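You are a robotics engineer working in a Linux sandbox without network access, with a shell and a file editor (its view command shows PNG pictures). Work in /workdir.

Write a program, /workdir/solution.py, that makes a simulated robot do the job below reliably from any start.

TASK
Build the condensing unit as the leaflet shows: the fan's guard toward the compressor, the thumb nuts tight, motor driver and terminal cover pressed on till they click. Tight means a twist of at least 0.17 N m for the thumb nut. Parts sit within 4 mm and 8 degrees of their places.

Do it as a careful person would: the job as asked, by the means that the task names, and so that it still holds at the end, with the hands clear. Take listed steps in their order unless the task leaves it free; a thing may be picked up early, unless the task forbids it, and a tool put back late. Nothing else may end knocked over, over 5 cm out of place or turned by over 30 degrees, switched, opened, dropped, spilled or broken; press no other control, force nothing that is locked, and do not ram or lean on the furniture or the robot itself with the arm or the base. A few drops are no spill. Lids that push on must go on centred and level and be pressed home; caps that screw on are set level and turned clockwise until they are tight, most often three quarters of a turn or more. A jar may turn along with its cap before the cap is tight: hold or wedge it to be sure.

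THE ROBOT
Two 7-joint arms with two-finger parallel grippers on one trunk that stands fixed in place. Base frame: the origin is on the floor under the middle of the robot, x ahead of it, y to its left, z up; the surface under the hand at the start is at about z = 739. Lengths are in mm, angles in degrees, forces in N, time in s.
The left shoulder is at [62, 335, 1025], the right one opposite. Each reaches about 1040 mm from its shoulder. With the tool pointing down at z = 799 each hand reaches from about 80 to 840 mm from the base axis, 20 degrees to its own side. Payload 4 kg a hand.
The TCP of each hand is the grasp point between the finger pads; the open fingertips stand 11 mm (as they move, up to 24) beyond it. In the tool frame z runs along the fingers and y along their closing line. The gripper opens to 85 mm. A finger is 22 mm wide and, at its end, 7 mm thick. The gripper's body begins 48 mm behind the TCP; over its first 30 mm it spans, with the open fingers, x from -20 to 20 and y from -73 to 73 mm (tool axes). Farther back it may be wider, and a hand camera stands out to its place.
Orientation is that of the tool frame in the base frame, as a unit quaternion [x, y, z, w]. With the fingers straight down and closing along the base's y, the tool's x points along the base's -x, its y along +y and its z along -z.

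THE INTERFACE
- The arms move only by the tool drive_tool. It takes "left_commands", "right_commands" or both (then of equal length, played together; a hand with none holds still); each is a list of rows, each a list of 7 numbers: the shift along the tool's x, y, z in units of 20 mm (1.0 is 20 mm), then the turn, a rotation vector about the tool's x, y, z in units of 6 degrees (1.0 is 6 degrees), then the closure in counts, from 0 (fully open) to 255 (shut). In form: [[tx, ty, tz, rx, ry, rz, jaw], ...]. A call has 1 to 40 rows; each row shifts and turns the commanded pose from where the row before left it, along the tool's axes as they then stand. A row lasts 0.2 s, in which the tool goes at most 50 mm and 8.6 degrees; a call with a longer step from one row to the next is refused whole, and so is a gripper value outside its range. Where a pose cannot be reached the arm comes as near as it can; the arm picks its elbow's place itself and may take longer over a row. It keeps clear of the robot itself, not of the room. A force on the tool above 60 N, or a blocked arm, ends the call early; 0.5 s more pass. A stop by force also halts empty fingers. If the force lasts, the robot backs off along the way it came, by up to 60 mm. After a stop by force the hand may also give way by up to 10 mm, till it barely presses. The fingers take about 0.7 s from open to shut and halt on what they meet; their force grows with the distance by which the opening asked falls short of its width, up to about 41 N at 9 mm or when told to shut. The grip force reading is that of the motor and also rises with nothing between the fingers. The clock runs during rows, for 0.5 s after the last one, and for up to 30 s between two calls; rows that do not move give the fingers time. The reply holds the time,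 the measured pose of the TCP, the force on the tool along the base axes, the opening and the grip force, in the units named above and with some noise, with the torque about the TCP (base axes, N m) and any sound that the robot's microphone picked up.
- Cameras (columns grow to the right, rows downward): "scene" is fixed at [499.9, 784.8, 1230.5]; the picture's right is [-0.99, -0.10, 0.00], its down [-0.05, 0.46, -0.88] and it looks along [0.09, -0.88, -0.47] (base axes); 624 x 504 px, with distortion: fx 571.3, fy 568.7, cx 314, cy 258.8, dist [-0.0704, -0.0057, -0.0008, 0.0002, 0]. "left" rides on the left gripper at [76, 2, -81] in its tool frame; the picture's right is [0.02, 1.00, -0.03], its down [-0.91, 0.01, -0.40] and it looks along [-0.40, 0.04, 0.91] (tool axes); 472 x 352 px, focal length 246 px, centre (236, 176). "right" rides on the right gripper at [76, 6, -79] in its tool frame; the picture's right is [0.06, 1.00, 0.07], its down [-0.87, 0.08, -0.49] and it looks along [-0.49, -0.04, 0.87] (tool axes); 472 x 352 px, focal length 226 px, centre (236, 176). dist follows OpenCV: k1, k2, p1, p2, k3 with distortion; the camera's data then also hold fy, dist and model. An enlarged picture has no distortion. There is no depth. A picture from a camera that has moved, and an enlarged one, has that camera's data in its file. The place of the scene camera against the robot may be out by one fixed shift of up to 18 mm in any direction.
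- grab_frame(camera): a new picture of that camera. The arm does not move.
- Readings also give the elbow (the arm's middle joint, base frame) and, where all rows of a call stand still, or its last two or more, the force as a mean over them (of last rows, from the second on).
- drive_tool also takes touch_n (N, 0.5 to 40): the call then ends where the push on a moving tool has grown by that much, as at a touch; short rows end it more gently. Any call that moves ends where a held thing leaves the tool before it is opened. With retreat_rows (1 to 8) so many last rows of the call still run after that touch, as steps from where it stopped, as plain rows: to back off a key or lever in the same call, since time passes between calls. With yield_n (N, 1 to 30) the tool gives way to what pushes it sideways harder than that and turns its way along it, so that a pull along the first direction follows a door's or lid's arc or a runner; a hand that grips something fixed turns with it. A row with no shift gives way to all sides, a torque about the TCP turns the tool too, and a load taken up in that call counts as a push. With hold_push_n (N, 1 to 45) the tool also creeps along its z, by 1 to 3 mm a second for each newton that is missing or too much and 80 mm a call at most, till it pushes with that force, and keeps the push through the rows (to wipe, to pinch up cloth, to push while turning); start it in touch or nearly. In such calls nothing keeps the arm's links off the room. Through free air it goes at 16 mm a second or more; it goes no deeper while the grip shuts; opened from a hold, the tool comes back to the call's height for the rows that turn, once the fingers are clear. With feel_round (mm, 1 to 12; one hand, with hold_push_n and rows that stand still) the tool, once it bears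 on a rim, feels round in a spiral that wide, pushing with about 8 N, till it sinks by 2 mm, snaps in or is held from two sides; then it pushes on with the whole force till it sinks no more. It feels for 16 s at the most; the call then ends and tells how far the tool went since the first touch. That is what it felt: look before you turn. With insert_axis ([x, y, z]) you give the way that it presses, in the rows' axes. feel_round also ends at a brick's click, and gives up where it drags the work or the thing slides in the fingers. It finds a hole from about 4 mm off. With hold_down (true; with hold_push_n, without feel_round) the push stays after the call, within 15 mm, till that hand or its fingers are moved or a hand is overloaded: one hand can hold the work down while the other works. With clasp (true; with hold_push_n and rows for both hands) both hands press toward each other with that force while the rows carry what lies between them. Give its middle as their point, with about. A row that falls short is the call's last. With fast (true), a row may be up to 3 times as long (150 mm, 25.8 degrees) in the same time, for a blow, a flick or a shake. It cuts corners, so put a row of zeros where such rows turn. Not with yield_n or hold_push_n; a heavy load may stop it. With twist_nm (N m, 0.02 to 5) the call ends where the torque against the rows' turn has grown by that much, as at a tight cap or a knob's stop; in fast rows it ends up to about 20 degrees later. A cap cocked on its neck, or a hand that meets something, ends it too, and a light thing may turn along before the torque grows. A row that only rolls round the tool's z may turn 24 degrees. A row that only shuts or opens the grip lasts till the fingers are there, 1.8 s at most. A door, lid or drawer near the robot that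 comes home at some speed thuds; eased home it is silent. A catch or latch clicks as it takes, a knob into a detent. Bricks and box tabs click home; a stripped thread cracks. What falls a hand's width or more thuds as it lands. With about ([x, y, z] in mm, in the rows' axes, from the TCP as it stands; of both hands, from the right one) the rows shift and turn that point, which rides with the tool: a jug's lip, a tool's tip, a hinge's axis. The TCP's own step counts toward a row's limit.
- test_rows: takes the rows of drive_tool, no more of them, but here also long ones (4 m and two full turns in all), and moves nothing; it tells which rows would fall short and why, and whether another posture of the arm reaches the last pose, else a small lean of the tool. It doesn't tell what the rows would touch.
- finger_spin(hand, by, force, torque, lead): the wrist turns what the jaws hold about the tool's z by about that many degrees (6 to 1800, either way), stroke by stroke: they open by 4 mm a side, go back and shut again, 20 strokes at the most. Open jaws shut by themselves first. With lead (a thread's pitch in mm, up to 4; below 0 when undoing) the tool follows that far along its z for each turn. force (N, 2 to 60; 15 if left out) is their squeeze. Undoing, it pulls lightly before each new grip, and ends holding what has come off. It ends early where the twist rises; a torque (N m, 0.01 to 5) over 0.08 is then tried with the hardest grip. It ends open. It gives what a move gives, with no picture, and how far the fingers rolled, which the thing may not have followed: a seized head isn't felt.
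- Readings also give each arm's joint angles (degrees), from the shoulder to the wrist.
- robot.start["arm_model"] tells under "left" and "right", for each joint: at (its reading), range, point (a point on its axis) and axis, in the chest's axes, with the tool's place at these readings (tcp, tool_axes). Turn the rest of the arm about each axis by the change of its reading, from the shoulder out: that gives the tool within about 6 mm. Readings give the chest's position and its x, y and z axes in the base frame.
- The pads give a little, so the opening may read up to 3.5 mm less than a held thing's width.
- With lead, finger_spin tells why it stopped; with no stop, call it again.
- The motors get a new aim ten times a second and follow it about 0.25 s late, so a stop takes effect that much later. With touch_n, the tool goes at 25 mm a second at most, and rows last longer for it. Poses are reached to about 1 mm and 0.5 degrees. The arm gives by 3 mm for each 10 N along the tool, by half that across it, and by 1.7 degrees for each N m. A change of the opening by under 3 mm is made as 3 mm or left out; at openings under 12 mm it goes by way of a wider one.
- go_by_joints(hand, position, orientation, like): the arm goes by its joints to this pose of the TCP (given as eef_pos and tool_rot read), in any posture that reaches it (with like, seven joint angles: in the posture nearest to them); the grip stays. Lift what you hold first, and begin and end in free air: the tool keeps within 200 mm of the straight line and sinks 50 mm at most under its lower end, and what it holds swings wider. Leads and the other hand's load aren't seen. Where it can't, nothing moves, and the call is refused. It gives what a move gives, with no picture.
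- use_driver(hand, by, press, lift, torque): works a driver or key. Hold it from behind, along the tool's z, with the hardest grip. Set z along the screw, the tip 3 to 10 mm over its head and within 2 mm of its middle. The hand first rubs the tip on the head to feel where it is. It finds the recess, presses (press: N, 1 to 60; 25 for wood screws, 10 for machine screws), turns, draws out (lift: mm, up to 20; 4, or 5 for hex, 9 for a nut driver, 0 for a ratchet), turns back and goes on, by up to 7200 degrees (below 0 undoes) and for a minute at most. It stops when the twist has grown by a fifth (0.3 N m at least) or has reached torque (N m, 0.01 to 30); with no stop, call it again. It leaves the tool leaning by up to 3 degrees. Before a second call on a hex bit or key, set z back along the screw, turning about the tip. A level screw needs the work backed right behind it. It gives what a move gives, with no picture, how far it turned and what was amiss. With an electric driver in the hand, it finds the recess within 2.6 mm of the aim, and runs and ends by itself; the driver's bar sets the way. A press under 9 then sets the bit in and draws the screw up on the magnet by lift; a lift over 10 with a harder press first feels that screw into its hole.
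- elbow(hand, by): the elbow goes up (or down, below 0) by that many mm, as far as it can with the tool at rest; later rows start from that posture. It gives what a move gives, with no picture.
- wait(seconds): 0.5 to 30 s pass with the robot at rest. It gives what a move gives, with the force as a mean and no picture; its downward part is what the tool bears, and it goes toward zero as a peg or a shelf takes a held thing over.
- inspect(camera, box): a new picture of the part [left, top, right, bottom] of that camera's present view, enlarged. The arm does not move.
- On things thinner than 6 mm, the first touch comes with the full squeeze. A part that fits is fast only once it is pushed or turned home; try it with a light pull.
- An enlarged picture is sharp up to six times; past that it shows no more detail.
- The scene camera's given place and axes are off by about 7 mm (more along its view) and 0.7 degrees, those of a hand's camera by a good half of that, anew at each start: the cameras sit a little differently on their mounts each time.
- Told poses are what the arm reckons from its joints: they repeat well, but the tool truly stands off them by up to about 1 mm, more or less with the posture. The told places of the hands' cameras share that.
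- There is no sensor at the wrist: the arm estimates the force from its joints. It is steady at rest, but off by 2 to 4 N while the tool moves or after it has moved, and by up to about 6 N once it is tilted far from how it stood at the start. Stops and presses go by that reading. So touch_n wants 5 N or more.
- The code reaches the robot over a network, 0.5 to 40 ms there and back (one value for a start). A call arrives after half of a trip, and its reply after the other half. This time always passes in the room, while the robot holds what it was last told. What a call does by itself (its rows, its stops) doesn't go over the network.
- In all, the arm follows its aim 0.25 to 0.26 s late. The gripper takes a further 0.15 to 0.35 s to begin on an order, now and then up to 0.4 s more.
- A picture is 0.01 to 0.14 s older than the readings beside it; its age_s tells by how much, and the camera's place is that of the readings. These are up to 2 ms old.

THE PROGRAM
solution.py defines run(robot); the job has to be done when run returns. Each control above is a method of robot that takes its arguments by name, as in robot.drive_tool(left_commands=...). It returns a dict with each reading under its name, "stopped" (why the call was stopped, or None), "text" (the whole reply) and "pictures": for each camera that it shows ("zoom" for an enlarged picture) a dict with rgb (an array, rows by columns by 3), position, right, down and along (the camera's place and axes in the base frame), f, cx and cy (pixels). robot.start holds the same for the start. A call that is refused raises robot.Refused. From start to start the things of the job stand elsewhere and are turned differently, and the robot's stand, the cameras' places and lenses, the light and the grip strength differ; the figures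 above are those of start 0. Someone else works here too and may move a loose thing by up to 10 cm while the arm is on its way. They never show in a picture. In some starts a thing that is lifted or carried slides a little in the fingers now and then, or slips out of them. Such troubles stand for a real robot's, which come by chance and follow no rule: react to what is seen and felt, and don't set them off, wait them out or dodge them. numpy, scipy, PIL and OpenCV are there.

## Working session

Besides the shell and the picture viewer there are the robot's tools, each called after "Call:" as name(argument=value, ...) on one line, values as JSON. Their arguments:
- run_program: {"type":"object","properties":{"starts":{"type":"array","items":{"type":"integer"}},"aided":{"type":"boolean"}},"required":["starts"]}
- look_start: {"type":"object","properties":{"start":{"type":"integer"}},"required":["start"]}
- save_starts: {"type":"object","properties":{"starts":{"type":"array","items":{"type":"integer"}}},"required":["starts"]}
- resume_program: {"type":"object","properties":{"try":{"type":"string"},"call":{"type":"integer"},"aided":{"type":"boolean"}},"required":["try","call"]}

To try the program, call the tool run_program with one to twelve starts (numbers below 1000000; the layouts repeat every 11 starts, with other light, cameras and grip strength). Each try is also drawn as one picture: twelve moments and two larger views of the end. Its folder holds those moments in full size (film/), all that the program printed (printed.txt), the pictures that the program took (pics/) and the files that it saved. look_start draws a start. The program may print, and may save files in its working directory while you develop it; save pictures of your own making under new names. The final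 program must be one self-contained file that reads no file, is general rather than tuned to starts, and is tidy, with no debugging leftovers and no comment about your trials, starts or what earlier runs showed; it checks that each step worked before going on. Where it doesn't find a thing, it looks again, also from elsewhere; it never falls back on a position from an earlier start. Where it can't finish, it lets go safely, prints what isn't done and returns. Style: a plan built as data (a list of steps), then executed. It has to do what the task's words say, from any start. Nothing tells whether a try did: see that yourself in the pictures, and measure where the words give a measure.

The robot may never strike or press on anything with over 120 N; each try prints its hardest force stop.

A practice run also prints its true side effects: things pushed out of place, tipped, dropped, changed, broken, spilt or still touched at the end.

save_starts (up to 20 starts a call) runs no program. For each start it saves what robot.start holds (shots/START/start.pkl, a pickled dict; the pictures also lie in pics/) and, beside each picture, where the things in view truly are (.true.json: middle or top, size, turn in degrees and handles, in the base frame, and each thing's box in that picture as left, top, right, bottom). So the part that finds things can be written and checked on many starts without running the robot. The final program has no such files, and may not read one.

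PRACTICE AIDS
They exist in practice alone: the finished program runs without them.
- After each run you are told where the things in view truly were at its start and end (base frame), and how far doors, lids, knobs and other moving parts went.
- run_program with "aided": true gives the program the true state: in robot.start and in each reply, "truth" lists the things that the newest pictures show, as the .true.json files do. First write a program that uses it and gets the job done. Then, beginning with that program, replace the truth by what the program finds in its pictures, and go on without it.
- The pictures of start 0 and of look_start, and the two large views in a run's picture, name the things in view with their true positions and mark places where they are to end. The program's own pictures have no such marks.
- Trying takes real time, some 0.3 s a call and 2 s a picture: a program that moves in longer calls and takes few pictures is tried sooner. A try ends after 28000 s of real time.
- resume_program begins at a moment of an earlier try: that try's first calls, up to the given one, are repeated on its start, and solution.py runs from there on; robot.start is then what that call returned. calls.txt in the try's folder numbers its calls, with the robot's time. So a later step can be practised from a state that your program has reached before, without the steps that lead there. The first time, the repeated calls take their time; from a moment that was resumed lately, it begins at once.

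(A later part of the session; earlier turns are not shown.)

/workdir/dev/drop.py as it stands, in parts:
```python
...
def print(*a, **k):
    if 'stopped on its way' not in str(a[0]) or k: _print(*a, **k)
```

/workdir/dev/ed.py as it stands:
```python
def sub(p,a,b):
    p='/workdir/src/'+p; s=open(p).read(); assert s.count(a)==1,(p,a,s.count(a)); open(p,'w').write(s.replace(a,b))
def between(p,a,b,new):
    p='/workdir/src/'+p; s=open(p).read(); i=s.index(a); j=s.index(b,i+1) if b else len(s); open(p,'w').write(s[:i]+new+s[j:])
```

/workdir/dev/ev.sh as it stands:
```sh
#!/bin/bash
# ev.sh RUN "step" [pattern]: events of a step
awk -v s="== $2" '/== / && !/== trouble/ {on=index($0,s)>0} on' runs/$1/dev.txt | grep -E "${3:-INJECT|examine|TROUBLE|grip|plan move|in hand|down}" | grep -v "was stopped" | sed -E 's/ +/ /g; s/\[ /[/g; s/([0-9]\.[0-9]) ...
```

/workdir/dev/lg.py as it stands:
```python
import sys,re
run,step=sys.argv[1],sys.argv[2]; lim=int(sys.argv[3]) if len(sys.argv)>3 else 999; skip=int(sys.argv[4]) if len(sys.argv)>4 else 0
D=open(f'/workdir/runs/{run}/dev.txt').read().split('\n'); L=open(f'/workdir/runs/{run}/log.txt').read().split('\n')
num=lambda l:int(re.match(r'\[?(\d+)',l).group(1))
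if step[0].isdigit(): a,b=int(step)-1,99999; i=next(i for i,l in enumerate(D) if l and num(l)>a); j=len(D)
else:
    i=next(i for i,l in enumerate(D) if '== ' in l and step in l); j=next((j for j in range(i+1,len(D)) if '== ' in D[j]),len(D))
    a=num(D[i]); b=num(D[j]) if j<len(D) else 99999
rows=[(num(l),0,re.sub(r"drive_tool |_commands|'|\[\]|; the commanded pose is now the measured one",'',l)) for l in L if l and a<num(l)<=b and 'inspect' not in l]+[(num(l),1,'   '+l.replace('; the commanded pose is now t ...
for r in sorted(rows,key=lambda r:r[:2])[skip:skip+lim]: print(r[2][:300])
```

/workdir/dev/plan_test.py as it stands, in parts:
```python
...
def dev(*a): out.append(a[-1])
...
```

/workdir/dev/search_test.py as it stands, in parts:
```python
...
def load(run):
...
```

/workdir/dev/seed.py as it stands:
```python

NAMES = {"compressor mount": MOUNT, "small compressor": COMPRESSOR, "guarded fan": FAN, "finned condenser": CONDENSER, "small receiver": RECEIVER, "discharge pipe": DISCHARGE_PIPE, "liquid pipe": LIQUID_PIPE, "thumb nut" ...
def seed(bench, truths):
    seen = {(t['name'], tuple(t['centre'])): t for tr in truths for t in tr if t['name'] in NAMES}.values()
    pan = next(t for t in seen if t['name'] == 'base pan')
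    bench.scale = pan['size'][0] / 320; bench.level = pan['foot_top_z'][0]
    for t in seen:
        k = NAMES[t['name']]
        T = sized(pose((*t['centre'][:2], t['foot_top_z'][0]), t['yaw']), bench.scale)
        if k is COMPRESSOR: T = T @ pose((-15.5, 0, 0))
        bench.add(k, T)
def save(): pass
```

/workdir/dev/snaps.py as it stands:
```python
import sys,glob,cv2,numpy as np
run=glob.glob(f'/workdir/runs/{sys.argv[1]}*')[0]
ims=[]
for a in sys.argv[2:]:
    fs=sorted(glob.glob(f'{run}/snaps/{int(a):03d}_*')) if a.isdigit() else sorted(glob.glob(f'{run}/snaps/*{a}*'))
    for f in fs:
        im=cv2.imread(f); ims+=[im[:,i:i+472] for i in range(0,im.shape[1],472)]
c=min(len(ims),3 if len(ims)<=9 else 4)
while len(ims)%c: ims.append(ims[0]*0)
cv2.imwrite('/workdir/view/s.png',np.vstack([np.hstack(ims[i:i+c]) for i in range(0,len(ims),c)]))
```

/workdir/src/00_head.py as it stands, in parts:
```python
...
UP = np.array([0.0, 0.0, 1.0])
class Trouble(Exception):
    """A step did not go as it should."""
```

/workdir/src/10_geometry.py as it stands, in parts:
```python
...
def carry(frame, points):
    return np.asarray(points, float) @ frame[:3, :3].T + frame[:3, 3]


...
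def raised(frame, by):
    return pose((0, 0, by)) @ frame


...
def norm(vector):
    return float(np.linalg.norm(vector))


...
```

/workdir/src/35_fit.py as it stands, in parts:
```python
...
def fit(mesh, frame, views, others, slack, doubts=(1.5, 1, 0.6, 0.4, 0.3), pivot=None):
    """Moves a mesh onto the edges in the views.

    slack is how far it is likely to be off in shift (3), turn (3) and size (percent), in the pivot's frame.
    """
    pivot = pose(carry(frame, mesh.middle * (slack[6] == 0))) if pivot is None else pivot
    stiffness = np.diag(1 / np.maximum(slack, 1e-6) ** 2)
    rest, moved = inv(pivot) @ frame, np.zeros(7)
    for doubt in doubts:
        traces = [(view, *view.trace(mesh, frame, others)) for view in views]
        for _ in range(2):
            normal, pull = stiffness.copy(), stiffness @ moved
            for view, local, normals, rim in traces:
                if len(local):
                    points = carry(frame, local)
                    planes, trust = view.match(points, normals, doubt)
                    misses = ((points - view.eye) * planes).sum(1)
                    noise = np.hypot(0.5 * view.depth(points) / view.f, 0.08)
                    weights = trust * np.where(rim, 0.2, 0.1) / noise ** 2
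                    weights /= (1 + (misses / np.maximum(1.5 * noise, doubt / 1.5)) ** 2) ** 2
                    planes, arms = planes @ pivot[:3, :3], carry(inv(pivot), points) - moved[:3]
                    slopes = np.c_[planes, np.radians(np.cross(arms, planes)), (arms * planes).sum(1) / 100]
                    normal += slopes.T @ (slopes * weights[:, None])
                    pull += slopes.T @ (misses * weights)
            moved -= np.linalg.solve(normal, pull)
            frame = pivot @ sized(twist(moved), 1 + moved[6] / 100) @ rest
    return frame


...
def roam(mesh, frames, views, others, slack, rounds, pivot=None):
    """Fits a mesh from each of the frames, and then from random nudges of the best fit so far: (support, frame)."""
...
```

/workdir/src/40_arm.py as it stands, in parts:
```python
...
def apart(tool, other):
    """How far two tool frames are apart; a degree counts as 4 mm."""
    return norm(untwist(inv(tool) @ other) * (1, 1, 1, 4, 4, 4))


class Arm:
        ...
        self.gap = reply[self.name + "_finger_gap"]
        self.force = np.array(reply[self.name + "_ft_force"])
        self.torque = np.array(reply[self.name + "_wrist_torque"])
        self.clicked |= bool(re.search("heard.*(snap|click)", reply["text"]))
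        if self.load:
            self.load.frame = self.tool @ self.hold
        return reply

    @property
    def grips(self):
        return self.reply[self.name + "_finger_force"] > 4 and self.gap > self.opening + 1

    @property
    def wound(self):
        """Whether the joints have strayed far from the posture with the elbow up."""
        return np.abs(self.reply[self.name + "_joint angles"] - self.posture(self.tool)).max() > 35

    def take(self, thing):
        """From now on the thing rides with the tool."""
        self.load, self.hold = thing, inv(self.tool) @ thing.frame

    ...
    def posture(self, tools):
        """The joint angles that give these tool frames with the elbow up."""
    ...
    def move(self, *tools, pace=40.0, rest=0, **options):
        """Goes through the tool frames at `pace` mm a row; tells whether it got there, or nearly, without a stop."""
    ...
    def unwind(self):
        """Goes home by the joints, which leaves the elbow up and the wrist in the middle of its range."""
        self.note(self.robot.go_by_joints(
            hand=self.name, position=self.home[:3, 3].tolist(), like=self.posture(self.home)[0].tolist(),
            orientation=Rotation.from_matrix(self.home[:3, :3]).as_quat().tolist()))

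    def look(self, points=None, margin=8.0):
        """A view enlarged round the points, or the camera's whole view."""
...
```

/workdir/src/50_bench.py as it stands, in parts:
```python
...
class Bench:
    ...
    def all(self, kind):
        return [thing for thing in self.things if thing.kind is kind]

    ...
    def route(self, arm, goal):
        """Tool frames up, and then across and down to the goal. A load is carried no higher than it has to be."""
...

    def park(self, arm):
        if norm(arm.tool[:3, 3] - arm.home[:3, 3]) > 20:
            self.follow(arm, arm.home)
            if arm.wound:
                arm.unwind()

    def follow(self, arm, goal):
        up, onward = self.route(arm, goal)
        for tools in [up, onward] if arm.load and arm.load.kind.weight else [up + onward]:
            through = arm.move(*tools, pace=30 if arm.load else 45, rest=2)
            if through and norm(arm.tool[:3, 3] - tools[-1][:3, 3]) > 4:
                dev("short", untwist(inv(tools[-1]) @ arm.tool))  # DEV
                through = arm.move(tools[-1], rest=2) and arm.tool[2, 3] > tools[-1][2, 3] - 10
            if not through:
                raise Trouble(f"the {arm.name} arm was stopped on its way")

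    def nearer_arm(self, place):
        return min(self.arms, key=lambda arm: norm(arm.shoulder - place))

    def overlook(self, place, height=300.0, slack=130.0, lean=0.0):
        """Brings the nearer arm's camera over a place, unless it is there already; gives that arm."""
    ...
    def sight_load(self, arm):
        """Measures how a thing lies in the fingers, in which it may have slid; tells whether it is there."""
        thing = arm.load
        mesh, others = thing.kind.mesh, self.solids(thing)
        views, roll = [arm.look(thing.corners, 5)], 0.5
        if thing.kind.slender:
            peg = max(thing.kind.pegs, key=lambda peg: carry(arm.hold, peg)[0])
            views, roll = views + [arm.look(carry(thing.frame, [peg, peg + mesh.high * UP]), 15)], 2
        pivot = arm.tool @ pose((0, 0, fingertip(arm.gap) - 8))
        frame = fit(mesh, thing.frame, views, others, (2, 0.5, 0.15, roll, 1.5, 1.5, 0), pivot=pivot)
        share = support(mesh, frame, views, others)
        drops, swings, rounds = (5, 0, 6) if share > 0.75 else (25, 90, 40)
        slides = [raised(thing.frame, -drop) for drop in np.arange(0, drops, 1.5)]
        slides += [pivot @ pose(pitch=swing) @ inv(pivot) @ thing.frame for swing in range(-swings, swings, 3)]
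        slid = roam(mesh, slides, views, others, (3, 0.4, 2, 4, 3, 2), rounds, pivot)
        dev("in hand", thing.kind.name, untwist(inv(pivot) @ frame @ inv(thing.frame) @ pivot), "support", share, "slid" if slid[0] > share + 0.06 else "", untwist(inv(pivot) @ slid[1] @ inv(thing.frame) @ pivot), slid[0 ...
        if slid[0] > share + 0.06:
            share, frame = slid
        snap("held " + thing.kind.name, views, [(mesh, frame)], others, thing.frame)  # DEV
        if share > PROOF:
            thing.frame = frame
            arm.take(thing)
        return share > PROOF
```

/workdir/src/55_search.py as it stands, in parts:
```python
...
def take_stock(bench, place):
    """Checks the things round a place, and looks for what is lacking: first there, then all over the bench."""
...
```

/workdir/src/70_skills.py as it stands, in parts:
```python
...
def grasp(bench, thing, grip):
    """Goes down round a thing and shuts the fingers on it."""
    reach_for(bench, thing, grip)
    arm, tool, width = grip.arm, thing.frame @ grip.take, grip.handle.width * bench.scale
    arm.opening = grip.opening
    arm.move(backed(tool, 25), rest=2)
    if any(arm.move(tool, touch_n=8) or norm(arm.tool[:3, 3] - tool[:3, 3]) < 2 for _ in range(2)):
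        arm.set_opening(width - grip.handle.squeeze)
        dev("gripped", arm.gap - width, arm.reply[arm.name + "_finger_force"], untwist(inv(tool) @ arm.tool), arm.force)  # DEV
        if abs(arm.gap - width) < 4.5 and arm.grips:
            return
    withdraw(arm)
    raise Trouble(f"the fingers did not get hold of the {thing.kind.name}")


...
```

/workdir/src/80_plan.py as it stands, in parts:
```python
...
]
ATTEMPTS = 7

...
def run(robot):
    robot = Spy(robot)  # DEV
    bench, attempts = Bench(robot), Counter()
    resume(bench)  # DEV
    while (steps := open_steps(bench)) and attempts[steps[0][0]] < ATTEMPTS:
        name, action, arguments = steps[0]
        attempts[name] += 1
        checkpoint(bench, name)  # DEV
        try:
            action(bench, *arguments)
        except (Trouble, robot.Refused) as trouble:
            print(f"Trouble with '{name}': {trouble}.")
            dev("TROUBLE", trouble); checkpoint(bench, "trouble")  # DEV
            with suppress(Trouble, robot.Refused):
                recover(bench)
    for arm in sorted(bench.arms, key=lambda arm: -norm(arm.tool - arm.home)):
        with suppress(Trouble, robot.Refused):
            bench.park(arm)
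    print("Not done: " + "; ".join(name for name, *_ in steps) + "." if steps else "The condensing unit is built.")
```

```bash
cd /workdir && cat src/55_search.py; cat dev/ed.py; cat dev/lib.py | head -80; cat dev/build.sh
```

```text
# ---------------------------------------------------------------- finding things

STOCK = {PAN: 1, COMPRESSOR: 1, DRIVER: 1, RECEIVER: 1, FAN: 1, CONDENSER: 1, LIQUID_PIPE: 1, DISCHARGE_PIPE: 1,
         MOUNT: 3, COVER: 1, NUT: 3}
SMALL = (MOUNT, COVER, NUT)
BOARDED = (RECEIVER, CONDENSER, LIQUID_PIPE, DISCHARGE_PIPE)
POCKET = pose((0, 0, 6))
FLOORS = 0, 6, 12, 15   # the bench, the board's pockets, the pan, the board
AREA = (230, -1030), (1100, 1030)
REACH = 950             # from a shoulder


def lacking(bench, kind):
    return STOCK[kind] - len(bench.all(kind))


def survey(bench, bearings, out, calibrate=False):
    """Both arms look over the bench from high up."""
    for arm in bench.arms:
        arm.views, pads = [], []
        for bearing in np.multiply(bearings, arm.side):
            bench.travel(arm, pointing(arm.shoulder + carry(pose(yaw=bearing), (out, 0, 70)), bearing, 38))
            arm.views.append(arm.look())
            pads += arm.look_at_pads() if calibrate else []
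        if calibrate:
            arm.calibrate(pads)


def colour_map(bench):
    return ColourMap([view for arm in bench.arms for view in arm.views], bench.level, *AREA)


def find_pan(bench):
    """Looks for the pan while its size isn't known; tells whether it was found."""
    for _, frame in colour_map(bench).candidates(PAN, np.eye(4), 6):
        views = [bench.overlook(frame[:3, 3]).look(carry(frame, PAN.mesh.corners), 45)]
        frames = [sized(turned(frame, flip + yaw), scale)
                  for flip in (0, 180) for yaw in np.linspace(-12, 12, 11) for scale in (0.92, 0.96, 1, 1.04, 1.08)]
        frames = [fit(PAN.mesh, frame, views, [], (5, 5, 0, 0, 0, 3, 3), (5, 3, 2, 1, 0.6))
                  for _, frame in seek(PAN.mesh, frames, views, [], 45, 5)[:6]]
        share, frame = best_of(PAN.mesh, frames, views, [])
        dev("pan", share, frame[:3, 3], scale_of(frame)); snap("pan", views, [(PAN.mesh, frame)])  # DEV
        if share > 0.5:
            bench.add(PAN, frame)
            return True
    return False


def triangulate(views, frame):
    """From a far and a near view of the pan: its frame, and the turn that would set the camera right."""
    frames = [fit(PAN.mesh, seek(PAN.mesh, [frame], [view], [], 8, 2)[0][1], [view], [], (5, 5, 9, 1, 1, 3, 0),
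                  (3, 2, 1, 0.6, 0.4, 0.3)) for view in views]
    far, near = (carry(inv(rigid(seen)), view.eye)[2] for view, seen in zip(views, frames))
    drop = views[0].eye[2] - views[1].eye[2]
    ratio = drop / (far - near)
    places = [view.eye + ratio * (seen[:3, 3] - view.eye) for view, seen in zip(views, frames)]
    normal = unit(frames[0][:3, 2]) + unit(frames[1][:3, 2]) + 2 * unit(drop * UP + places[1] - places[0])
    return sized(pose(places[1], heading(frames[1][:, 0])), ratio * scale_of(frame)), np.cross(unit(normal), UP)


def gauge(bench):
    """Measures the size of the parts and the height of the bench, and levels both cameras by the pan."""
    pan, frames = bench.first(PAN), []
    for arm in sorted(bench.arms, key=lambda arm: norm(arm.shoulder - pan.at)):
        bench.travel(arm, arm.vantage(pan.at))
        arm.views.append(arm.look(pan.corners, 10))
        if not arm.move(arm.vantage(pan.at, 140), rest=2):
            raise Trouble("something is in the way over the pan")
        arm.views.append(arm.look(pan.corners, 10))
        _, turn = triangulate(arm.views[-2:], pan.frame)
        camera, pivot = arm.views[-1].frame, pose(arm.tool[:3, 3])
        arm.correct(inv(camera) @ pivot @ twist([0, 0, 0, *np.degrees(turn)]) @ inv(pivot) @ camera)
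        frames.append(triangulate(arm.views[-2:], pan.frame)[0])
        dev("gauge", arm.name, np.degrees(turn), frames[-1][:3, 3], 100 * scale_of(frames[-1]))  # DEV
        arm.move(arm.vantage(pan.at))
    mean = np.mean(frames, axis=0)
    bench.level, bench.scale = mean[2, 3], scale_of(mean)
    pan.frame = sized(pose(mean[:3, 3], heading(mean[:, 0])), bench.scale)


def ring_contrast(view, frame, others):
    """How clearly the bright rings of the guard show on the side of the fan that its x points to; 0.25 if unseen."""
    radii, angles = np.meshgrid((12, 21, 30, 39), np.radians(np.r_[-60:60:4, 120:240:4]))
    inner, ring, outer = (carry(frame, np.c_[np.full(r.size, 13.5), (r * np.cos(angles)).ravel(),
                                             46 + (r * np.sin(angles)).ravel()]) for r in (radii - 3, radii, radii + 3))
    shown = view.shows(ring, [(FAN.mesh, frame), *others])
    ratio = (view.brightness(ring) + 20) / (np.maximum(view.brightness(inner), view.brightness(outer)) + 20)
    return ((ratio[shown] > 1.15).sum() + 5) / (shown.sum() + 20)


def find_guard(bench, fan):
    """Looks at both sides of the fan and turns its frame so that x points to the guard."""
    frames = [fan.frame, fan.frame @ pose(yaw=180)]
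    views = [bench.overlook(fan.middle + 150 * frame[:3, 0], 240, 40).look(fan.corners) for frame in frames]
    contrasts = [ring_contrast(view, frame, bench.solids(fan)) for view, frame in zip(views, frames)]
    dev("guard", np.array(contrasts)); snap("guard", views, [(FAN.mesh, fan.frame)], bench.solids(fan))  # DEV
    fan.frame = frames[np.argmax(contrasts)]


def find_board(bench, condenser):
    """The board that the condenser stands in."""
    frame = condenser.frame @ inv(POCKET)
    views = [bench.overlook(condenser.at).look(carry(frame, BOARD.mesh.corners), 15)]
    share, frame = locate(BOARD, [frame], views, bench.solids(), 16, 2)
    dev("board", share)  # DEV
    if share > 0.4:
        bench.add(BOARD, frame)


def note_find(bench, share, frame, kind):
    if share > 0.62 and lacking(bench, kind):
        thing = bench.add(kind, frame)
        if kind is FAN:
            find_guard(bench, thing)
        if kind is CONDENSER and not bench.all(BOARD):
            find_board(bench, thing)


def rivals(kind):
    return SMALL if kind in SMALL else [kind]


def as_laid_out(bench, kind):
    return [kind.stance(bench.scale) @ (POCKET if kind in BOARDED else np.eye(4))]


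def any_way(bench, kind, floors=(0, 12)):
    """The stances in which a part may have come to rest, at these heights over the bench."""
    rests = {UPRIGHT, *kind.rests}
    return [raised(kind.stance(bench.scale, *rest), floor) for rest in rests for floor in floors]


def floors_near(bench, place):
    """The heights of the bench, the pan and the widest tops round a place."""
    points, tops = bench.obstacles() - (*place[:2], bench.level), {}
    for x, y, z in sorted(points[np.linalg.norm(points[:, :2], axis=1) < 30].tolist(), key=itemgetter(2)):
        tops[x // 8, y // 8] = 4 * round(z / 4)
    return [0, 12] + [top for top, _ in Counter(top for top in tops.values() if top > 16).most_common(3)]


def glance(bench, kind, frame):
    """Takes a closer look where a part seems to stand as it was laid out, and notes what is there."""
    views = [bench.overlook(frame[:3, 3]).look(carry(frame, kind.mesh.corners), 20)]
    frames = [turned(frame, yaw) for yaw in ((0, 120, 240) if kind is COMPRESSOR else [0])]
    best = max(((*locate(rival, frames, views, bench.solids(), 20, 18), rival) for rival in rivals(kind)),
               key=itemgetter(0))
    dev("glance", best[2].name, best[1][:3, 3], heading(best[1][:, 0]), best[0]); snap("find " + best[2].name, views, [(best[2].mesh, best[1])], bench.solids(), frames[0])  # DEV
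    note_find(bench, *best)


def settled(bench, kind, frame):
    """A frame that is nearly upright, or nearly on a floor, made just so."""
    if tilt_of(frame) < 4:
        frame = sized(pose(carry(frame, kind.mesh.middle), heading(frame[:, 0])), bench.scale) @ pose(-kind.mesh.middle)
    rise = min(bench.level + bench.scale * np.array(FLOORS) - kind.bottom(frame), key=abs)
    return raised(frame, rise) if rise > -3 else frame


def tumbled(mesh, frame):
    """Frames of a round part with the same middle, and with its axis pointing all round."""
    middle, centred = carry(frame, mesh.middle), sized(pose(), scale_of(frame)) @ pose(-mesh.middle)
    tips = np.degrees(np.arccos(np.linspace(1, -1, 40)))
    return [pose(middle, 137.5 * k, tip) @ centred for k, tip in enumerate(tips)]


def work_out(bench, kind, place, frames, views):
    """How a part lies near a place, in one of the frames or any other way: (support, frame)."""
    mesh, others = kind.mesh, bench.solids()
    stances = pose((*place[:2], bench.level)) @ any_way(bench, kind, floors_near(bench, place))
    found = [locate(kind, [frame], views, [], 24, turn) for group, turn in ((frames, 8), (stances, 180))
             for frame in group]
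    seeds = sorted((frame for _, frame in found), key=lambda frame: support(mesh, frame, views, [], others))[-4:]
    share, frame = roam(mesh, seeds, views, [], (4, 4, 5, 7, 7, 5), 12)
    if kind in SMALL:
        share, frame = roam(mesh, [frame, *tumbled(mesh, frame)], views, [], (3, 3, 3, 12, 12, 12), 6)
    half = mesh.high - mesh.middle
    for shift in (7, 16, 7, 3):
        if share < 0.82 and shift < norm(half) / 2:
            turns = np.minimum(np.degrees(shift / np.sqrt(half @ half - half ** 2)), 2 * shift)
            pivot = rigid(frame @ pose(mesh.middle))
            share, frame = roam(mesh, [frame], views, [], (shift, shift, shift, *turns), 25, pivot)
    plain = (support(mesh, frame, views, [], others) > 0.4 and kind.bottom(frame) > bench.level - 5
             and all(view.holds(view.project(carry(frame, mesh.middle)), 15) for view in views))
    dev("  work out", kind.name, share, support(kind.mesh, frame, views, others), support(kind.mesh, frame, views, [], others), kind.bottom(frame) - bench.level, tilt_of(frame))  # DEV
    return plain * support(mesh, frame, views, others), settled(bench, kind, frame)


def examine(bench, kind, frame):
    """Looks from three sides where a part may have come to rest, at or under a frame, and notes what is there."""
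    place, radius = carry(frame, kind.mesh.middle), norm(kind.mesh.high - kind.mesh.middle)
    frames = [raised(frame, -drop) for drop in np.arange(0, min(kind.bottom(frame) - bench.level + 4, 90), 9)]
    ring = lathe([(radius + 15, 0)], "", pose((*place[:2], bench.level)), 8)[0][0]
    region = np.concatenate([ring, *[carry(frame, kind.mesh.corners) for frame in frames]])
    views = [bench.overlook(place, 260, 40, lean).look(region) for lean in (-24, 0, 24)]
    best = max(((*work_out(bench, rival, place, frames, views), rival) for rival in rivals(kind)
                if lacking(bench, rival)), key=itemgetter(0))
    dev("examine", kind.name, place, "->", best[2].name, carry(best[1], best[2].mesh.middle), "tilt", tilt_of(best[1]), "bottom", best[2].bottom(best[1]) - bench.level, "support", best[0]); snap("examine " + best[2].name, views, [(best[2].mesh, best[1])], bench.solids(), frame)  # DEV
    note_find(bench, *best)


def search(bench, stances, check):
    """Checks for all that is lacking, where the arms' views show its colours."""
    colours = colour_map(bench)
    for kind in STOCK:
        if lacking(bench, kind):
            colours.blank(bench.solids(*bench.all(BOARD)))
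            taken = [thing.middle for thing in bench.things if thing.kind not in (PAN, BOARD)]
            odds = colours.near([arm.shoulder for arm in bench.arms], REACH) * (1.0 - colours.near(taken, 15))
            if kind in BOARDED and check is glance:
                odds *= 0.4 + 0.6 * colours.near([thing.at for thing in bench.things if thing.kind in BOARDED], 180)
            count, places = 4 + 2 * lacking(bench, kind), []
            found = [one for stance in stances(bench, kind) for one in colours.candidates(kind, stance, count, odds)]
            for score, frame in sorted(found, key=itemgetter(0), reverse=True):
                place = carry(frame, kind.mesh.middle)
                new = all(norm(place - old) > 20 for old in [*places, *[thing.middle for thing in bench.all(kind)]])
                if lacking(bench, kind) and len(places) < count and score > 0 and new:
                    dev("  colour", kind.name, place, score)  # DEV
                    places.append(place)
                    check(bench, kind, frame)


def comb(bench):
    """Looks over the whole bench anew, if anything is lacking."""
    if any(lacking(bench, kind) for kind in STOCK):
        survey(bench, (55, 30, 5, -25), 600)
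        search(bench, any_way, examine)


def prepare(bench):
    """Finds the pan, the measures and the parts."""
    bench.things = []
    for arm in bench.arms:
        arm.unwind()
    survey(bench, (45, 10, -25), 500, calibrate=True)
    if not find_pan(bench):
        survey(bench, (60, 30, 0, -30), 640)
        find_pan(bench)
    gauge(bench)
    search(bench, as_laid_out, glance)
    comb(bench)


def take_stock(bench, place):
    """Checks the things round a place, and looks for what is lacking: first there, then all over the bench."""
    pan = bench.first(PAN)
    arm = bench.overlook(pan.at)
    if not bench.sight(arm, pan):
        bench.sight(arm, pan, 110, 30)
    loose = [thing for thing in bench.things if thing.kind not in (PAN, BOARD) and not thing.fast
             and not (thing.seat and thing.seat.entry > 10) and (thing.fallen or norm((thing.at - place)[:2]) < 250)]
    lost = [thing for thing in sorted(loose, key=lambda thing: thing.at[1])
            if thing.fallen or not bench.sight(bench.overlook(thing.middle), thing)]
    bench.things = [thing for thing in bench.things if thing not in lost]
    for thing in lost:
        examine(bench, thing.kind, thing.frame)
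    for arm in bench.arms:
        arm.views = []
    if any(lacking(bench, kind) for kind in STOCK):
        for aside in ((-70, -130, 0), (60, 0, 0), (-70, 130, 0)):
            arm = bench.overlook(place + aside, slack=40)
            arm.views.append(arm.look())
        search(bench, any_way, examine)
    comb(bench)
def sub(p,a,b):
    p='/workdir/src/'+p; s=open(p).read(); assert s.count(a)==1,(p,a,s.count(a)); open(p,'w').write(s.replace(a,b))
def between(p,a,b,new):
    p='/workdir/src/'+p; s=open(p).read(); i=s.index(a); j=s.index(b,i+1) if b else len(s); open(p,'w').write(s[:i]+new+s[j:])
import pickle, json, inspect, sys, glob, os, time
for f in sorted(glob.glob('/workdir/src/*.py')): exec(compile(open(f).read(),f,'exec'))
np.set_printoptions(precision=2,suppress=True,linewidth=200)
def sheet(ims,cols=3):
    ims=list(ims)
    while len(ims)%cols: ims.append(ims[0]*0)
    return np.vstack([np.hstack(ims[i:i+cols]) for i in range(0,len(ims),cols)])
def overlay(v,items,others=(),text='',gain=1):
    im=np.clip(255*(v.rgb[:,:,::-1]/255)**(1/gain),0,255).astype(np.uint8).copy()
    for mesh,T in items:
        loc,n,rim=v.trace(mesh,T,others,3)
        for p,r in zip(v.project(carry(T,loc)),rim):
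            im[int(round(p[1])),int(round(p[0]))]=(255,0,255) if r else (0,200,0)
    cv2.putText(im,text,(5,15),0,0.5,(0,0,255),1)
    return im
def shift2d(v,mesh,T,others,mm):
    loc,n,rim=v.trace(mesh,T,others)
    P=carry(T,loc); px=v.project(P); k=v.f/v.depth(P).mean()
    b=np.round(np.arctan2(n[:,1],n[:,0])/(np.pi/8)).astype(int)%8
    c=np.zeros(2)
    for R,st in [(mm*k,3),(4,1)]:
        M=v.edge_map(st+1)
        g=np.arange(-R,R+.1,st); G=np.stack(np.meshgrid(g,g),-1).reshape(-1,2)+c
        q=np.clip(np.round(px[None]+G[:,None]).astype(int),0,v.size-1)
        sc=(M[b[None],q[...,1],q[...,0]]*np.where(rim,1,.5)).mean(1); c=G[sc.argmax()]
    return c
def T_of(p,q):
    T=pose(p); T[:3,:3]=Rotation.from_quat(q).as_matrix(); return T
def rectify(v,T,ua,va,ur,vr,k,st=10,off=(0,0,0),gain=1.):
    U,W=np.meshgrid(np.arange(ur[0],ur[1],1/k),np.arange(vr[0],vr[1],np.sign(vr[1]-vr[0])/k))
    P=np.zeros(U.shape+(3,))+off; P[...,ua]=U; P[...,va]=W
    im=cv2.remap(v.rgb,v.project(carry(T,P)).astype(np.float32),None,cv2.INTER_CUBIC)
    im=(255*(np.clip(im[:,:,::-1],0,255)/255)**(1/gain)).astype(np.uint8).copy()
    for a in range(-400,400,st):
        for b in range(-400,400,st):
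            x,y=int(round((a-ur[0])*k)),int(round((b-vr[0])*k*np.sign(vr[1]-vr[0])))
            cv2.circle(im,(x,y),1,(0,255,255) if a and b else (0,0,255),-1)
        if a%(2*st)==0:
            cv2.putText(im,str(a),(int((a-ur[0])*k)-8,10),0,.35,(255,0,0)); cv2.putText(im,str(a),(0,int((a-vr[0])*k*np.sign(vr[1]-vr[0]))+3),0,.35,(255,0,0))
    return im
def unpack(d,gap=85,pads=True,C=np.eye(4)):
    v=View.__new__(View); v.frame=d['frame']@C; v.f=d['f']; v.centre=d['centre']; v.rgb=cv2.imdecode(d['png'],1).astype(np.float32); v.size=np.array(v.rgb.shape[1::-1]); v.maps={}
    v.covers=[(fingers_mesh(gap,pads),d['tool'])]; return v
exec(open('/workdir/dev/seed.py').read().split('def save')[0])
class FakeRobot:
    def __init__(s,n): s.start=pickle.load(open(f'/workdir/shots/{n%11}/start.pkl','rb'))
    def grab_frame(s,camera): return s.start
def load_survey(n,run='018'):
    D=pickle.load(open(f'/workdir/runs/{run}_start{n}/survey.pkl','rb'))
    b=Bench(FakeRobot(n)); seed(b,D['truth'])
    cf=f'/workdir/dev/cal_{run}_{n}.pkl'
    if not os.path.exists(cf):
        for a in b.arms:
            a.mount,a.gap=D['mount'][a.name]; a.calibrate([unpack(d,pads=False) for d in D['pads'][a.name]])
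        pickle.dump({a.name:a.correction for a in b.arms},open(cf,'wb'))
    C=pickle.load(open(cf,'rb'))
    return b,[unpack(d,C=C[a]) for a,d in D['wide']],[(k,T,unpack(d,C=C[a])) for a,k,T,d in D['zoom']]
def load_snap(f):
    D=pickle.load(open(f,'rb')); G=globals()
    return G[D['items'][0][0]],D['items'][0][1],D['seed'],[unpack(d,d['gap']) for d in D['views']],[(G[n].mesh,T) for n,T in D['others'] if n in G],D['views'][0]['tool'],D['views'][0]['gap']
def snaps_of(pat):
    for p in sorted(glob.glob(pat)): yield p.split('/')[-3]+' '+os.path.basename(p)[:-4], load_snap(os.path.dirname(p)+'/'+os.path.basename(p)[:3]+'.pkl')
def load_state(run,call):
    global STATE
    STATE=pickle.load(open(f'/workdir/runs/{run}/states/{call}.pkl','rb')); STATE=('x',*STATE[1:])
    if len(STATE)==5: STATE=(*STATE[:3],[],STATE[3],[(*a,None,np.eye(4))[:4] for a in STATE[4]])
    b=Bench(FakeRobot(int(run.split('start')[1]))); resume(b); return b
#!/bin/bash
# build.sh [final] [extra file]
cd /workdir
if [ "$1" = final ]; then cat src/*.py | grep -v '# DEV$' > solution.py; else cat src/*.py $1 > solution.py; fi
python3 -m py_compile solution.py && wc -l solution.py
```

```bash
cd /workdir && grep -h "gripped" runs/033_*/dev.txt | python3 -c "
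import sys,re,numpy as np
E=[]
for l in sys.stdin:
    m=re.findall(r'\[([^\]]*)\]',l); v=np.array(m[1].split(),float); E.append((np.linalg.norm(v[:3]),np.linalg.norm(v[3:])))
E=np.array(E); print(len(E),np.percentile(E,[50,90,99,100],axis=0))"; grep -c "out of reach" runs/033_*/log.txt; dev/ev.sh 033_start207 "set mount" | head -40
```

```text
136 [[  0.56021643   0.29874728]
 [  0.95998858   0.46178299]
 [178.15953913 155.14037729]
 [244.19828357 155.20600504]]
runs/033_start204/log.txt:4
runs/033_start205/log.txt:33
runs/033_start206/log.txt:3
runs/033_start207/log.txt:4
runs/033_start208/log.txt:0
runs/033_start209/log.txt:0
runs/033_start210/log.txt:33
runs/033_start212/log.txt:3
[108] grip mount ('left', 0, 0, 0, 0.0, 0.2, 0.0)
[113] gripped 0.0 16.8 [0.4 -0.3 0.2 0.3 -0.1 0.1] [-2. 0.8 1.4]
[115] in hand mount [-0.4 -0.4 0.0 -0.0 -0.0 0.0] support 0.9 [-0.7 -0.4 0.4 -0.1 -0.2 1.4] 0.93
[117] in hand mount [0.5 -0.3 0.1 0.0 0.1 0.0] support 0.9 [-0.0 -0.3 0.8 0.4 -0.3 0.2] 0.91
[120] down [-0.1 -0.3 -0.3] [-2.9 -0.8 5.7]
[123] grip mount ('left', 0, 0, 0, 0.0, 0.0, 0.0)
[128] gripped -1.2 14.5 [-0.3 0.3 0.0 0.1 0.1 0.0] [-1.7 1.3 0.5]
[130] in hand mount [-0.4 0.3 0.0 -0.0 0.0 0.1] support 0.9 [-0.6 0.3 0.3 -0.0 -0.1 -0.1] 0.91
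[132] in hand mount [0.3 -0.4 0.1 0.0 0.2 -0.1] support 0.8 [-0.1 -0.5 0.6 0.2 -0.1 -0.0] 0.9
[135] down [0.3 0.5 -0.3] [-2.6 1.5 5.2]
[138] grip mount ('left', 0, 0, 0, 0.0, 0.0, 0.0)
[143] gripped -4.8 0.0 [-0.0 0.2 0.1 -0.1 -0.1 -0.2] [-1.6 1.6 1.8]
[145] TROUBLE the fingers did not get hold of the mount
[160] examine mount [543.7 156.2 746.0] -> mount [560.6 136.7 753.0] tilt 80.2 bottom 0.0 support 0.0
[172] examine mount [550. 110. 751.9] -> mount [550.9 105.7 746.3 ] tilt 179.1 bottom 0.0 support 0.88
[175] grip mount ('left', 0, 1, 0, 0.0, 0.1, 0.0)
[180] gripped -0.3 15.1 [-0.3 -0.1 0.6 0.1 0.0 0.0] [-2.3 1. 0.7]
[182] in hand mount [0.4 -0.2 0.2 -0.1 0.5 0.0] support 0.8 [-0.7 -0.3 1.7 -0.2 -0.1 1.9] 0.9
[184] in hand mount [-0.3 -0.2 0.2 -0.1 0.1 0.1 ] support 0.8 [-1.1 -0.3 1.2 -0.0 -0.6 1.5] 0.9
[187] down [0.6 0.4 0.4] [-3.9 1. 6.4]
```

```bash
cd /workdir && python3 dev/lg.py 033_start207 138 8 | cut -c1-260; python3 dev/snaps.py 033_start207 _140_ _160_ _172_; python3 - <<'E'
import pickle
f=open('/workdir/runs/033_start207/truth.pkl','rb')
try:
    while True:
        c,n,t=pickle.load(f)
        if 100<c<175:
            print(c,n,[(x['name'],x.get('centre')) for x in t if 'mount' in x['name'] or 'grommet' in x['name']]) if c in(108,138,139,140,141,142,143,144,145,160,172) else None
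except EOFError: pass
E
```

```text
   [138] sight mount [665.21 424.42 750.12] 0.0 moved [0.44 0.47 0.   0.   0.   0.  ] support 0.96
   [138] == set mount 3 332
   [138] grip mount ('left', 0, 0, 0, 0.0, 0.0, 0.0)
139 {left: 24} 351.2 [544.8, 156.1, 829.6] [-2.7, 1.3, -0.1] [-0.17, -0.29, 0.16] 85.1 0.1 [25.6, 40.9, 9.6, 89.8, -7.9, 49.9, 1.6] 
   [140] sight mount [543.79 156.26 738.04] -0.07 moved [-0.6  -0.46  0.    0.   -0.   -0.09] support 0.87
141 {left: 3} 353.0 [544.1, 156.3, 790.8] [-3.1, 1.4, 0.3] [-0.43, -0.29, 0.25] 43.2 0.0 [24.8, 44.6, 8.5, 91.3, -8.6, 44.9, 2.7] 
142 {left: 1, touch_n: 8} 354.6 [543.7, 155.9, 765.1] [-1.6, 1.6, 1.7] [-0.32, -0.28, 0.21] 43.2 0.1 [24.6, 47.1, 8.2, 92.0, -9.1, 41.7, 2.6] 
143 {left: 2} 355.9 [543.7, 156.0, 765.0] [-1.6, 1.6, 1.8] [-0.33, -0.3, 0.19] 22.3 0.0 [24.6, 47.1, 8.2, 92.0, -9.1, 41.7, 2.6] 
108 inspect [('compressor mount', [484.0, 213.0, 746.0]), ('compressor mount', [588.0, 276.0, 746.0]), ('compressor mount', [544.0, 156.0, 746.0])]
138 inspect [('compressor mount', [665.0, 424.0, 758.0]), ('compressor mount', [585.0, 496.0, 758.0]), ('compressor mount', [544.0, 156.0, 746.0])]
139 drive_tool [('compressor mount', [665.0, 424.0, 758.0]), ('compressor mount', [585.0, 496.0, 758.0]), ('compressor mount', [544.0, 156.0, 746.0])]
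140 inspect [('compressor mount', [665.0, 424.0, 758.0]), ('compressor mount', [585.0, 496.0, 758.0]), ('compressor mount', [544.0, 156.0, 746.0])]
141 drive_tool [('compressor mount', [665.0, 424.0, 758.0]), ('compressor mount', [585.0, 496.0, 758.0]), ('compressor mount', [551.0, 105.0, 746.0])]
142 drive_tool [('compressor mount', [665.0, 424.0, 758.0]), ('compressor mount', [585.0, 496.0, 758.0]), ('compressor mount', [551.0, 105.0, 746.0])]
143 drive_tool [('compressor mount', [665.0, 424.0, 758.0]), ('compressor mount', [585.0, 496.0, 758.0]), ('compressor mount', [551.0, 105.0, 746.0])]
144 drive_tool [('compressor mount', [665.0, 424.0, 758.0]), ('compressor mount', [585.0, 496.0, 758.0]), ('compressor mount', [551.0, 105.0, 746.0])]
145 drive_tool [('compressor mount', [665.0, 424.0, 758.0]), ('compressor mount', [585.0, 496.0, 758.0]), ('compressor mount', [551.0, 105.0, 746.0])]
160 inspect [('compressor mount', [665.0, 424.0, 758.0]), ('compressor mount', [585.0, 496.0, 758.0]), ('compressor mount', [551.0, 105.0, 746.0])]
172 inspect [('compressor mount', [665.0, 424.0, 758.0]), ('compressor mount', [585.0, 496.0, 758.0]), ('compressor mount', [551.0, 105.0, 746.0])]
```

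```bash
cd /workdir && grep "gripped" runs/033_*/dev.txt | awk 'length>0' | python3 -c "
import sys,re,numpy as np
for l in sys.stdin:
    m=re.findall(r'\[([^\]]*)\]',l); v=np.array(m[1].split(),float)
    if np.linalg.norm(v[:3])>1.5: print(l.strip())"
```

```text
runs/033_start207/dev.txt:[195] gripped -0.1 42.9 [ 1.02  0.02 -1.14 -0.96  0.02 -0.38] [-1.3  1.6  2.1]
runs/033_start210/dev.txt:[243] gripped -11.95 0.0 [ -34.55   20.27 -132.93    2.73  -22.57 -153.49] [-2.9  1.   1.5]
runs/033_start210/dev.txt:[255] gripped -11.95 0.1 [ -15.89    9.14 -198.49    2.74  -22.57 -153.42] [-1.7  2.4  1.3]
runs/033_start210/dev.txt:[267] gripped -11.95 0.0 [  -1.9     0.66 -244.19    3.4   -22.56 -153.52] [-0.8  2.2  0.8]
runs/033_start212/dev.txt:[410] gripped -0.12 32.0 [-1.2   0.44 -1.23  0.17  0.32  0.04] [-0.8  0.5 -0.7]
```

```bash
cd /workdir && python3 - <<'E'
exec(open('dev/ed.py').read())
between('50_bench.py','    def park(self, arm):','    def nearer_arm','''    def park(self, arm):
        """Brings an arm home. If its joints have strayed, they are set right high over the bench."""
        if not arm.at_home:
            with suppress(Trouble):
                self.follow(arm, arm.home)
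        if not arm.at_home and arm.move(raised(arm.tool, max(self.level + 240 - arm.tool[2, 3], 0))):
            arm.unwind()

    def follow(self, arm, goal):
        """Takes the route to the goal, and a new one from wherever the arm falls short of it."""
        for _ in range(3):
            up, onward = self.route(arm, goal)
            legs = [up, onward] if arm.load and arm.load.kind.weight else [up + onward]
            if all(arm.move(*tools, pace=30 if arm.load else 45, rest=2) for tools in legs):
                return
            if arm.reply["stopped"]:
                break
        raise Trouble(f"the {arm.name} arm was stopped on its way")

''')
sub('40_arm.py','''    def take(self, thing):''','''    @property
    def at_home(self):
        return apart(self.tool, self.home) < 30 and not self.wound

    def take(self, thing):''')
sub('70_skills.py','''    if any(arm.move(tool, touch_n=8) or norm(arm.tool[:3, 3] - tool[:3, 3]) < 2 for _ in range(2)):
''','''    for _ in range(2):
        if norm((arm.tool - tool)[:3, 3]) > 2:
            arm.move(tool, touch_n=8)
    if norm((arm.tool - tool)[:3, 3]) < 2.5:
''')
sub('50_bench.py','''        views, roll = [arm.look(thing.corners, 5)], 0.5
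        if thing.kind.slender:
            peg = max(thing.kind.pegs, key=lambda peg: carry(arm.hold, peg)[0])
            views, roll = views + [arm.look(carry(thing.frame, [peg, peg + mesh.high * UP]), 15)], 2
''','''        views, roll, slack = [arm.look(thing.corners, 5)], 0.5, (3, 0, 2, 0, 3, 0)
        if thing.kind.slender:
            peg = max(thing.kind.pegs, key=lambda peg: carry(arm.hold, peg)[0])
            views.append(arm.look(carry(thing.frame, [peg, peg + mesh.high * UP]), 15))
            roll, slack = 2, (3, 0.4, 2, 4, 3, 2)
''')
sub('50_bench.py','slid = roam(mesh, slides, views, others, (3, 0.4, 2, 4, 3, 2), rounds, pivot)','slid = roam(mesh, slides, views, others, slack, rounds, pivot)')
sub('80_plan.py','''        take_stock(bench, place)
    for arm in bench.arms:
        if arm.wound:
            bench.park(arm)
''','''        take_stock(bench, place)
''')
sub('80_plan.py','''        try:
            action(bench, *arguments)
''','''        try:
            for arm in bench.arms:
                if arm.wound:
                    dev("wound", arm.name, arm.reply[arm.name + "_joint angles"], arm.posture(arm.tool))  # DEV
                    bench.park(arm)
            action(bench, *arguments)
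''')
sub('80_plan.py','ATTEMPTS = 7','ATTEMPTS = 10')
E
cat src/35_fit.py; cat dev/plan_test.py
```

```text
def seek(mesh, frames, views, others, radius, step):
    """Slides the mesh over the level from each frame; gives (score, frame) for each, the best first."""
    line = np.arange(-np.ceil(radius / step), np.ceil(radius / step) + 1) * step
    shifts = np.array([(x, y, 0) for x in line for y in line if np.hypot(x, y) <= radius + step])
    found = []
    for frame in frames:
        scores, weight = np.zeros(len(shifts)), 20.0
        for view in views:
            blur = step * view.f / view.depth(carry(frame, mesh.middle))
            local, normals, rim = view.trace(mesh, frame, others, 6)
            pixels = np.rint(view.project(carry(frame, local) + shifts[:, None])).astype(int)
            u, v = np.clip(pixels, 0, view.size - 1).transpose(2, 0, 1)
            ways = np.rint(np.arctan2(normals[:, 1], normals[:, 0]) * 8 / np.pi).astype(int) % 8
            weights = np.where(rim, 1, 0.5)
            scores += (view.edge_map(blur)[ways, v, u] * view.holds(pixels)) @ weights
            weight += weights.sum()
        found.append((scores.max() / weight, pose(shifts[scores.argmax()]) @ frame))
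    return sorted(found, key=itemgetter(0), reverse=True)


def fit(mesh, frame, views, others, slack, doubts=(1.5, 1, 0.6, 0.4, 0.3), pivot=None):
    """Moves a mesh onto the edges in the views.

    slack is how far it is likely to be off in shift (3), turn (3) and size (percent), in the pivot's frame.
    """
    pivot = pose(carry(frame, mesh.middle * (slack[6] == 0))) if pivot is None else pivot
    stiffness = np.diag(1 / np.maximum(slack, 1e-6) ** 2)
    rest, moved = inv(pivot) @ frame, np.zeros(7)
    for doubt in doubts:
        traces = [(view, *view.trace(mesh, frame, others)) for view in views]
        for _ in range(2):
            normal, pull = stiffness.copy(), stiffness @ moved
            for view, local, normals, rim in traces:
                if len(local):
                    points = carry(frame, local)
                    planes, trust = view.match(points, normals, doubt)
                    misses = ((points - view.eye) * planes).sum(1)
                    noise = np.hypot(0.5 * view.depth(points) / view.f, 0.08)
                    weights = trust * np.where(rim, 0.2, 0.1) / noise ** 2
                    weights /= (1 + (misses / np.maximum(1.5 * noise, doubt / 1.5)) ** 2) ** 2
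                    planes, arms = planes @ pivot[:3, :3], carry(inv(pivot), points) - moved[:3]
                    slopes = np.c_[planes, np.radians(np.cross(arms, planes)), (arms * planes).sum(1) / 100]
                    normal += slopes.T @ (slopes * weights[:, None])
                    pull += slopes.T @ (misses * weights)
            moved -= np.linalg.solve(normal, pull)
            frame = pivot @ sized(twist(moved), 1 + moved[6] / 100) @ rest
    return frame


def tally(mesh, frame, views, others, known=()):
    """How much of the mesh's visible edges shows where it should, not counting known solids' edges; and of how much."""
    hits, total = 0.0, 5.0
    for view in views:
        local, normals, rim = view.trace(mesh, frame, others, 4)
        if len(local):
            points = carry(frame, local)
            pixels, zoom = view.project(points), view.f / view.depth(points)
            offsets, heights = view.steps(pixels, normals, 5)
            shown = ((np.abs(offsets) < 0.6 + 0.3 * zoom[:, None]) & (heights > 11)).any(1)
            for solid, place in known:
                theirs = view.project(carry(place, view.trace(solid, place, [(mesh, frame)], 2)[0]))
                shown &= cKDTree(theirs).query(pixels)[0] > 1 + zoom
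            weights = np.where(rim, 1, 0.4)
            hits += weights @ shown
            total += weights.sum()
    return hits, total


def support(mesh, frame, views, others, known=()):
    """The share of the mesh's visible edges that the views bear out."""
    return np.divide(*tally(mesh, frame, views, others, known))


def best_of(mesh, frames, views, others):
    """The frame that explains the most edges with the fewest missing: (support, frame)."""
    hits, totals = np.transpose([tally(mesh, frame, views, others) for frame in frames])
    best = np.argmax(hits ** 2 / totals)
    return hits[best] / totals[best], frames[best]


def locate(kind, frames, views, others, radius, turn):
    """Where a resting thing is, within `radius` mm and `turn` degrees of one of the frames: (support, frame)."""
    mesh, tipped = kind.mesh, tilt_of(frames[0]) > 0.01
    reach = np.linalg.norm((mesh.corners - mesh.middle) @ frames[0][:2, :3].T, axis=1).max()
    sidelong = unit(views[0].eye - carry(frames[0], mesh.middle))[2] < 0.6
    if sidelong:
        frames = [raised(frame, by) for frame in frames for by in (-1.5, 0, 1.5)]
    for step in [10] * (radius > 50) + [min(radius / 8, 4)] * (radius > 8) + [min(0.4 + reach / 300, 0.8)]:
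        notch = np.degrees(1.5 * step / reach)
        yaws = np.arange(-np.ceil(turn / notch), np.ceil(turn / notch) + 1) * notch
        frames = [turned(frame, yaw, mesh.middle * UP) for frame in frames for yaw in yaws
                  if abs(yaw) <= (kind.period_in(frame) + notch) / 2]
        frames = [frame for _, frame in seek(mesh, frames, views, others, radius, step)[:3]]
        radius, turn = max(7, 1.5 * step), notch / 2
    slack = np.multiply((2, 2, 1, 2, 2, 3, 0), (1, 1, tipped or sidelong, tipped, tipped, 1, 0))
    frames = [fit(mesh, frame, views, others, slack, (0.8, 0.5, 0.3)) for frame in frames[:2]]
    return best_of(mesh, frames, views, others)


def roam(mesh, frames, views, others, slack, rounds, pivot=None):
    """Fits a mesh from each of the frames, and then from random nudges of the best fit so far: (support, frame)."""
    def settle(frame):
        return fit(mesh, frame, views, others, (*slack, 0), (slack[0] / 2, slack[0] / 3, 1, 0.6, 0.3), pivot)

    share, best = best_of(mesh, [settle(frame) for frame in frames], views, others)
    for nudge in np.random.default_rng(0).normal(0, slack, (rounds, 6)):
        about = pose(carry(best, mesh.middle)) if pivot is None else pivot
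        share, best = best_of(mesh, [best, settle(about @ twist(nudge) @ inv(about) @ best)], views, others)
    return share, best
exec(open('dev/lib.py').read())
out=[]
def dev(*a): out.append(a[-1])
for n in range(11):
    b,wide,zoom=load_survey(n); t0=time.time(); out=[]; pan=b.first(PAN)
    for name,action,done,*args in PLAN[1:]:
        if action is install:
            seat,=args; frame=seat.frame(b)
            t=min([t for t in b.all(seat.kind) if not t.seat],key=lambda t:norm(t.at-frame[:3,3]))
            o=Grips(b,t,t.frame).best(frame,seat.entry); o=o and o.note; t.frame=frame; t.seat=seat
            out.append(seat.kind.name.split()[-1][:4]+':'+(f'{o[0][0]}{o[2]}'+(f'/{o[4]}' if o[4] else '')+f'({o[5]+o[6]:.0f})' if o else 'NONE'))
        elif action is draw_near and not done(b):
            t1=time.time(); m,move,hit=plan_slide(b,pan); b.shift(pan,trail(pan.frame,carry(inv(pan.frame),m.at),move)[-1]); out.append(round(time.time()-t1,1))
        elif action is tighten: a=best_stroke(b,pan.frame,args[0].points[0][1][:2]); out.append(f'{a[0].name[0]}{len(a[1])}')
    print(n,*out,round(time.time()-t0))
```

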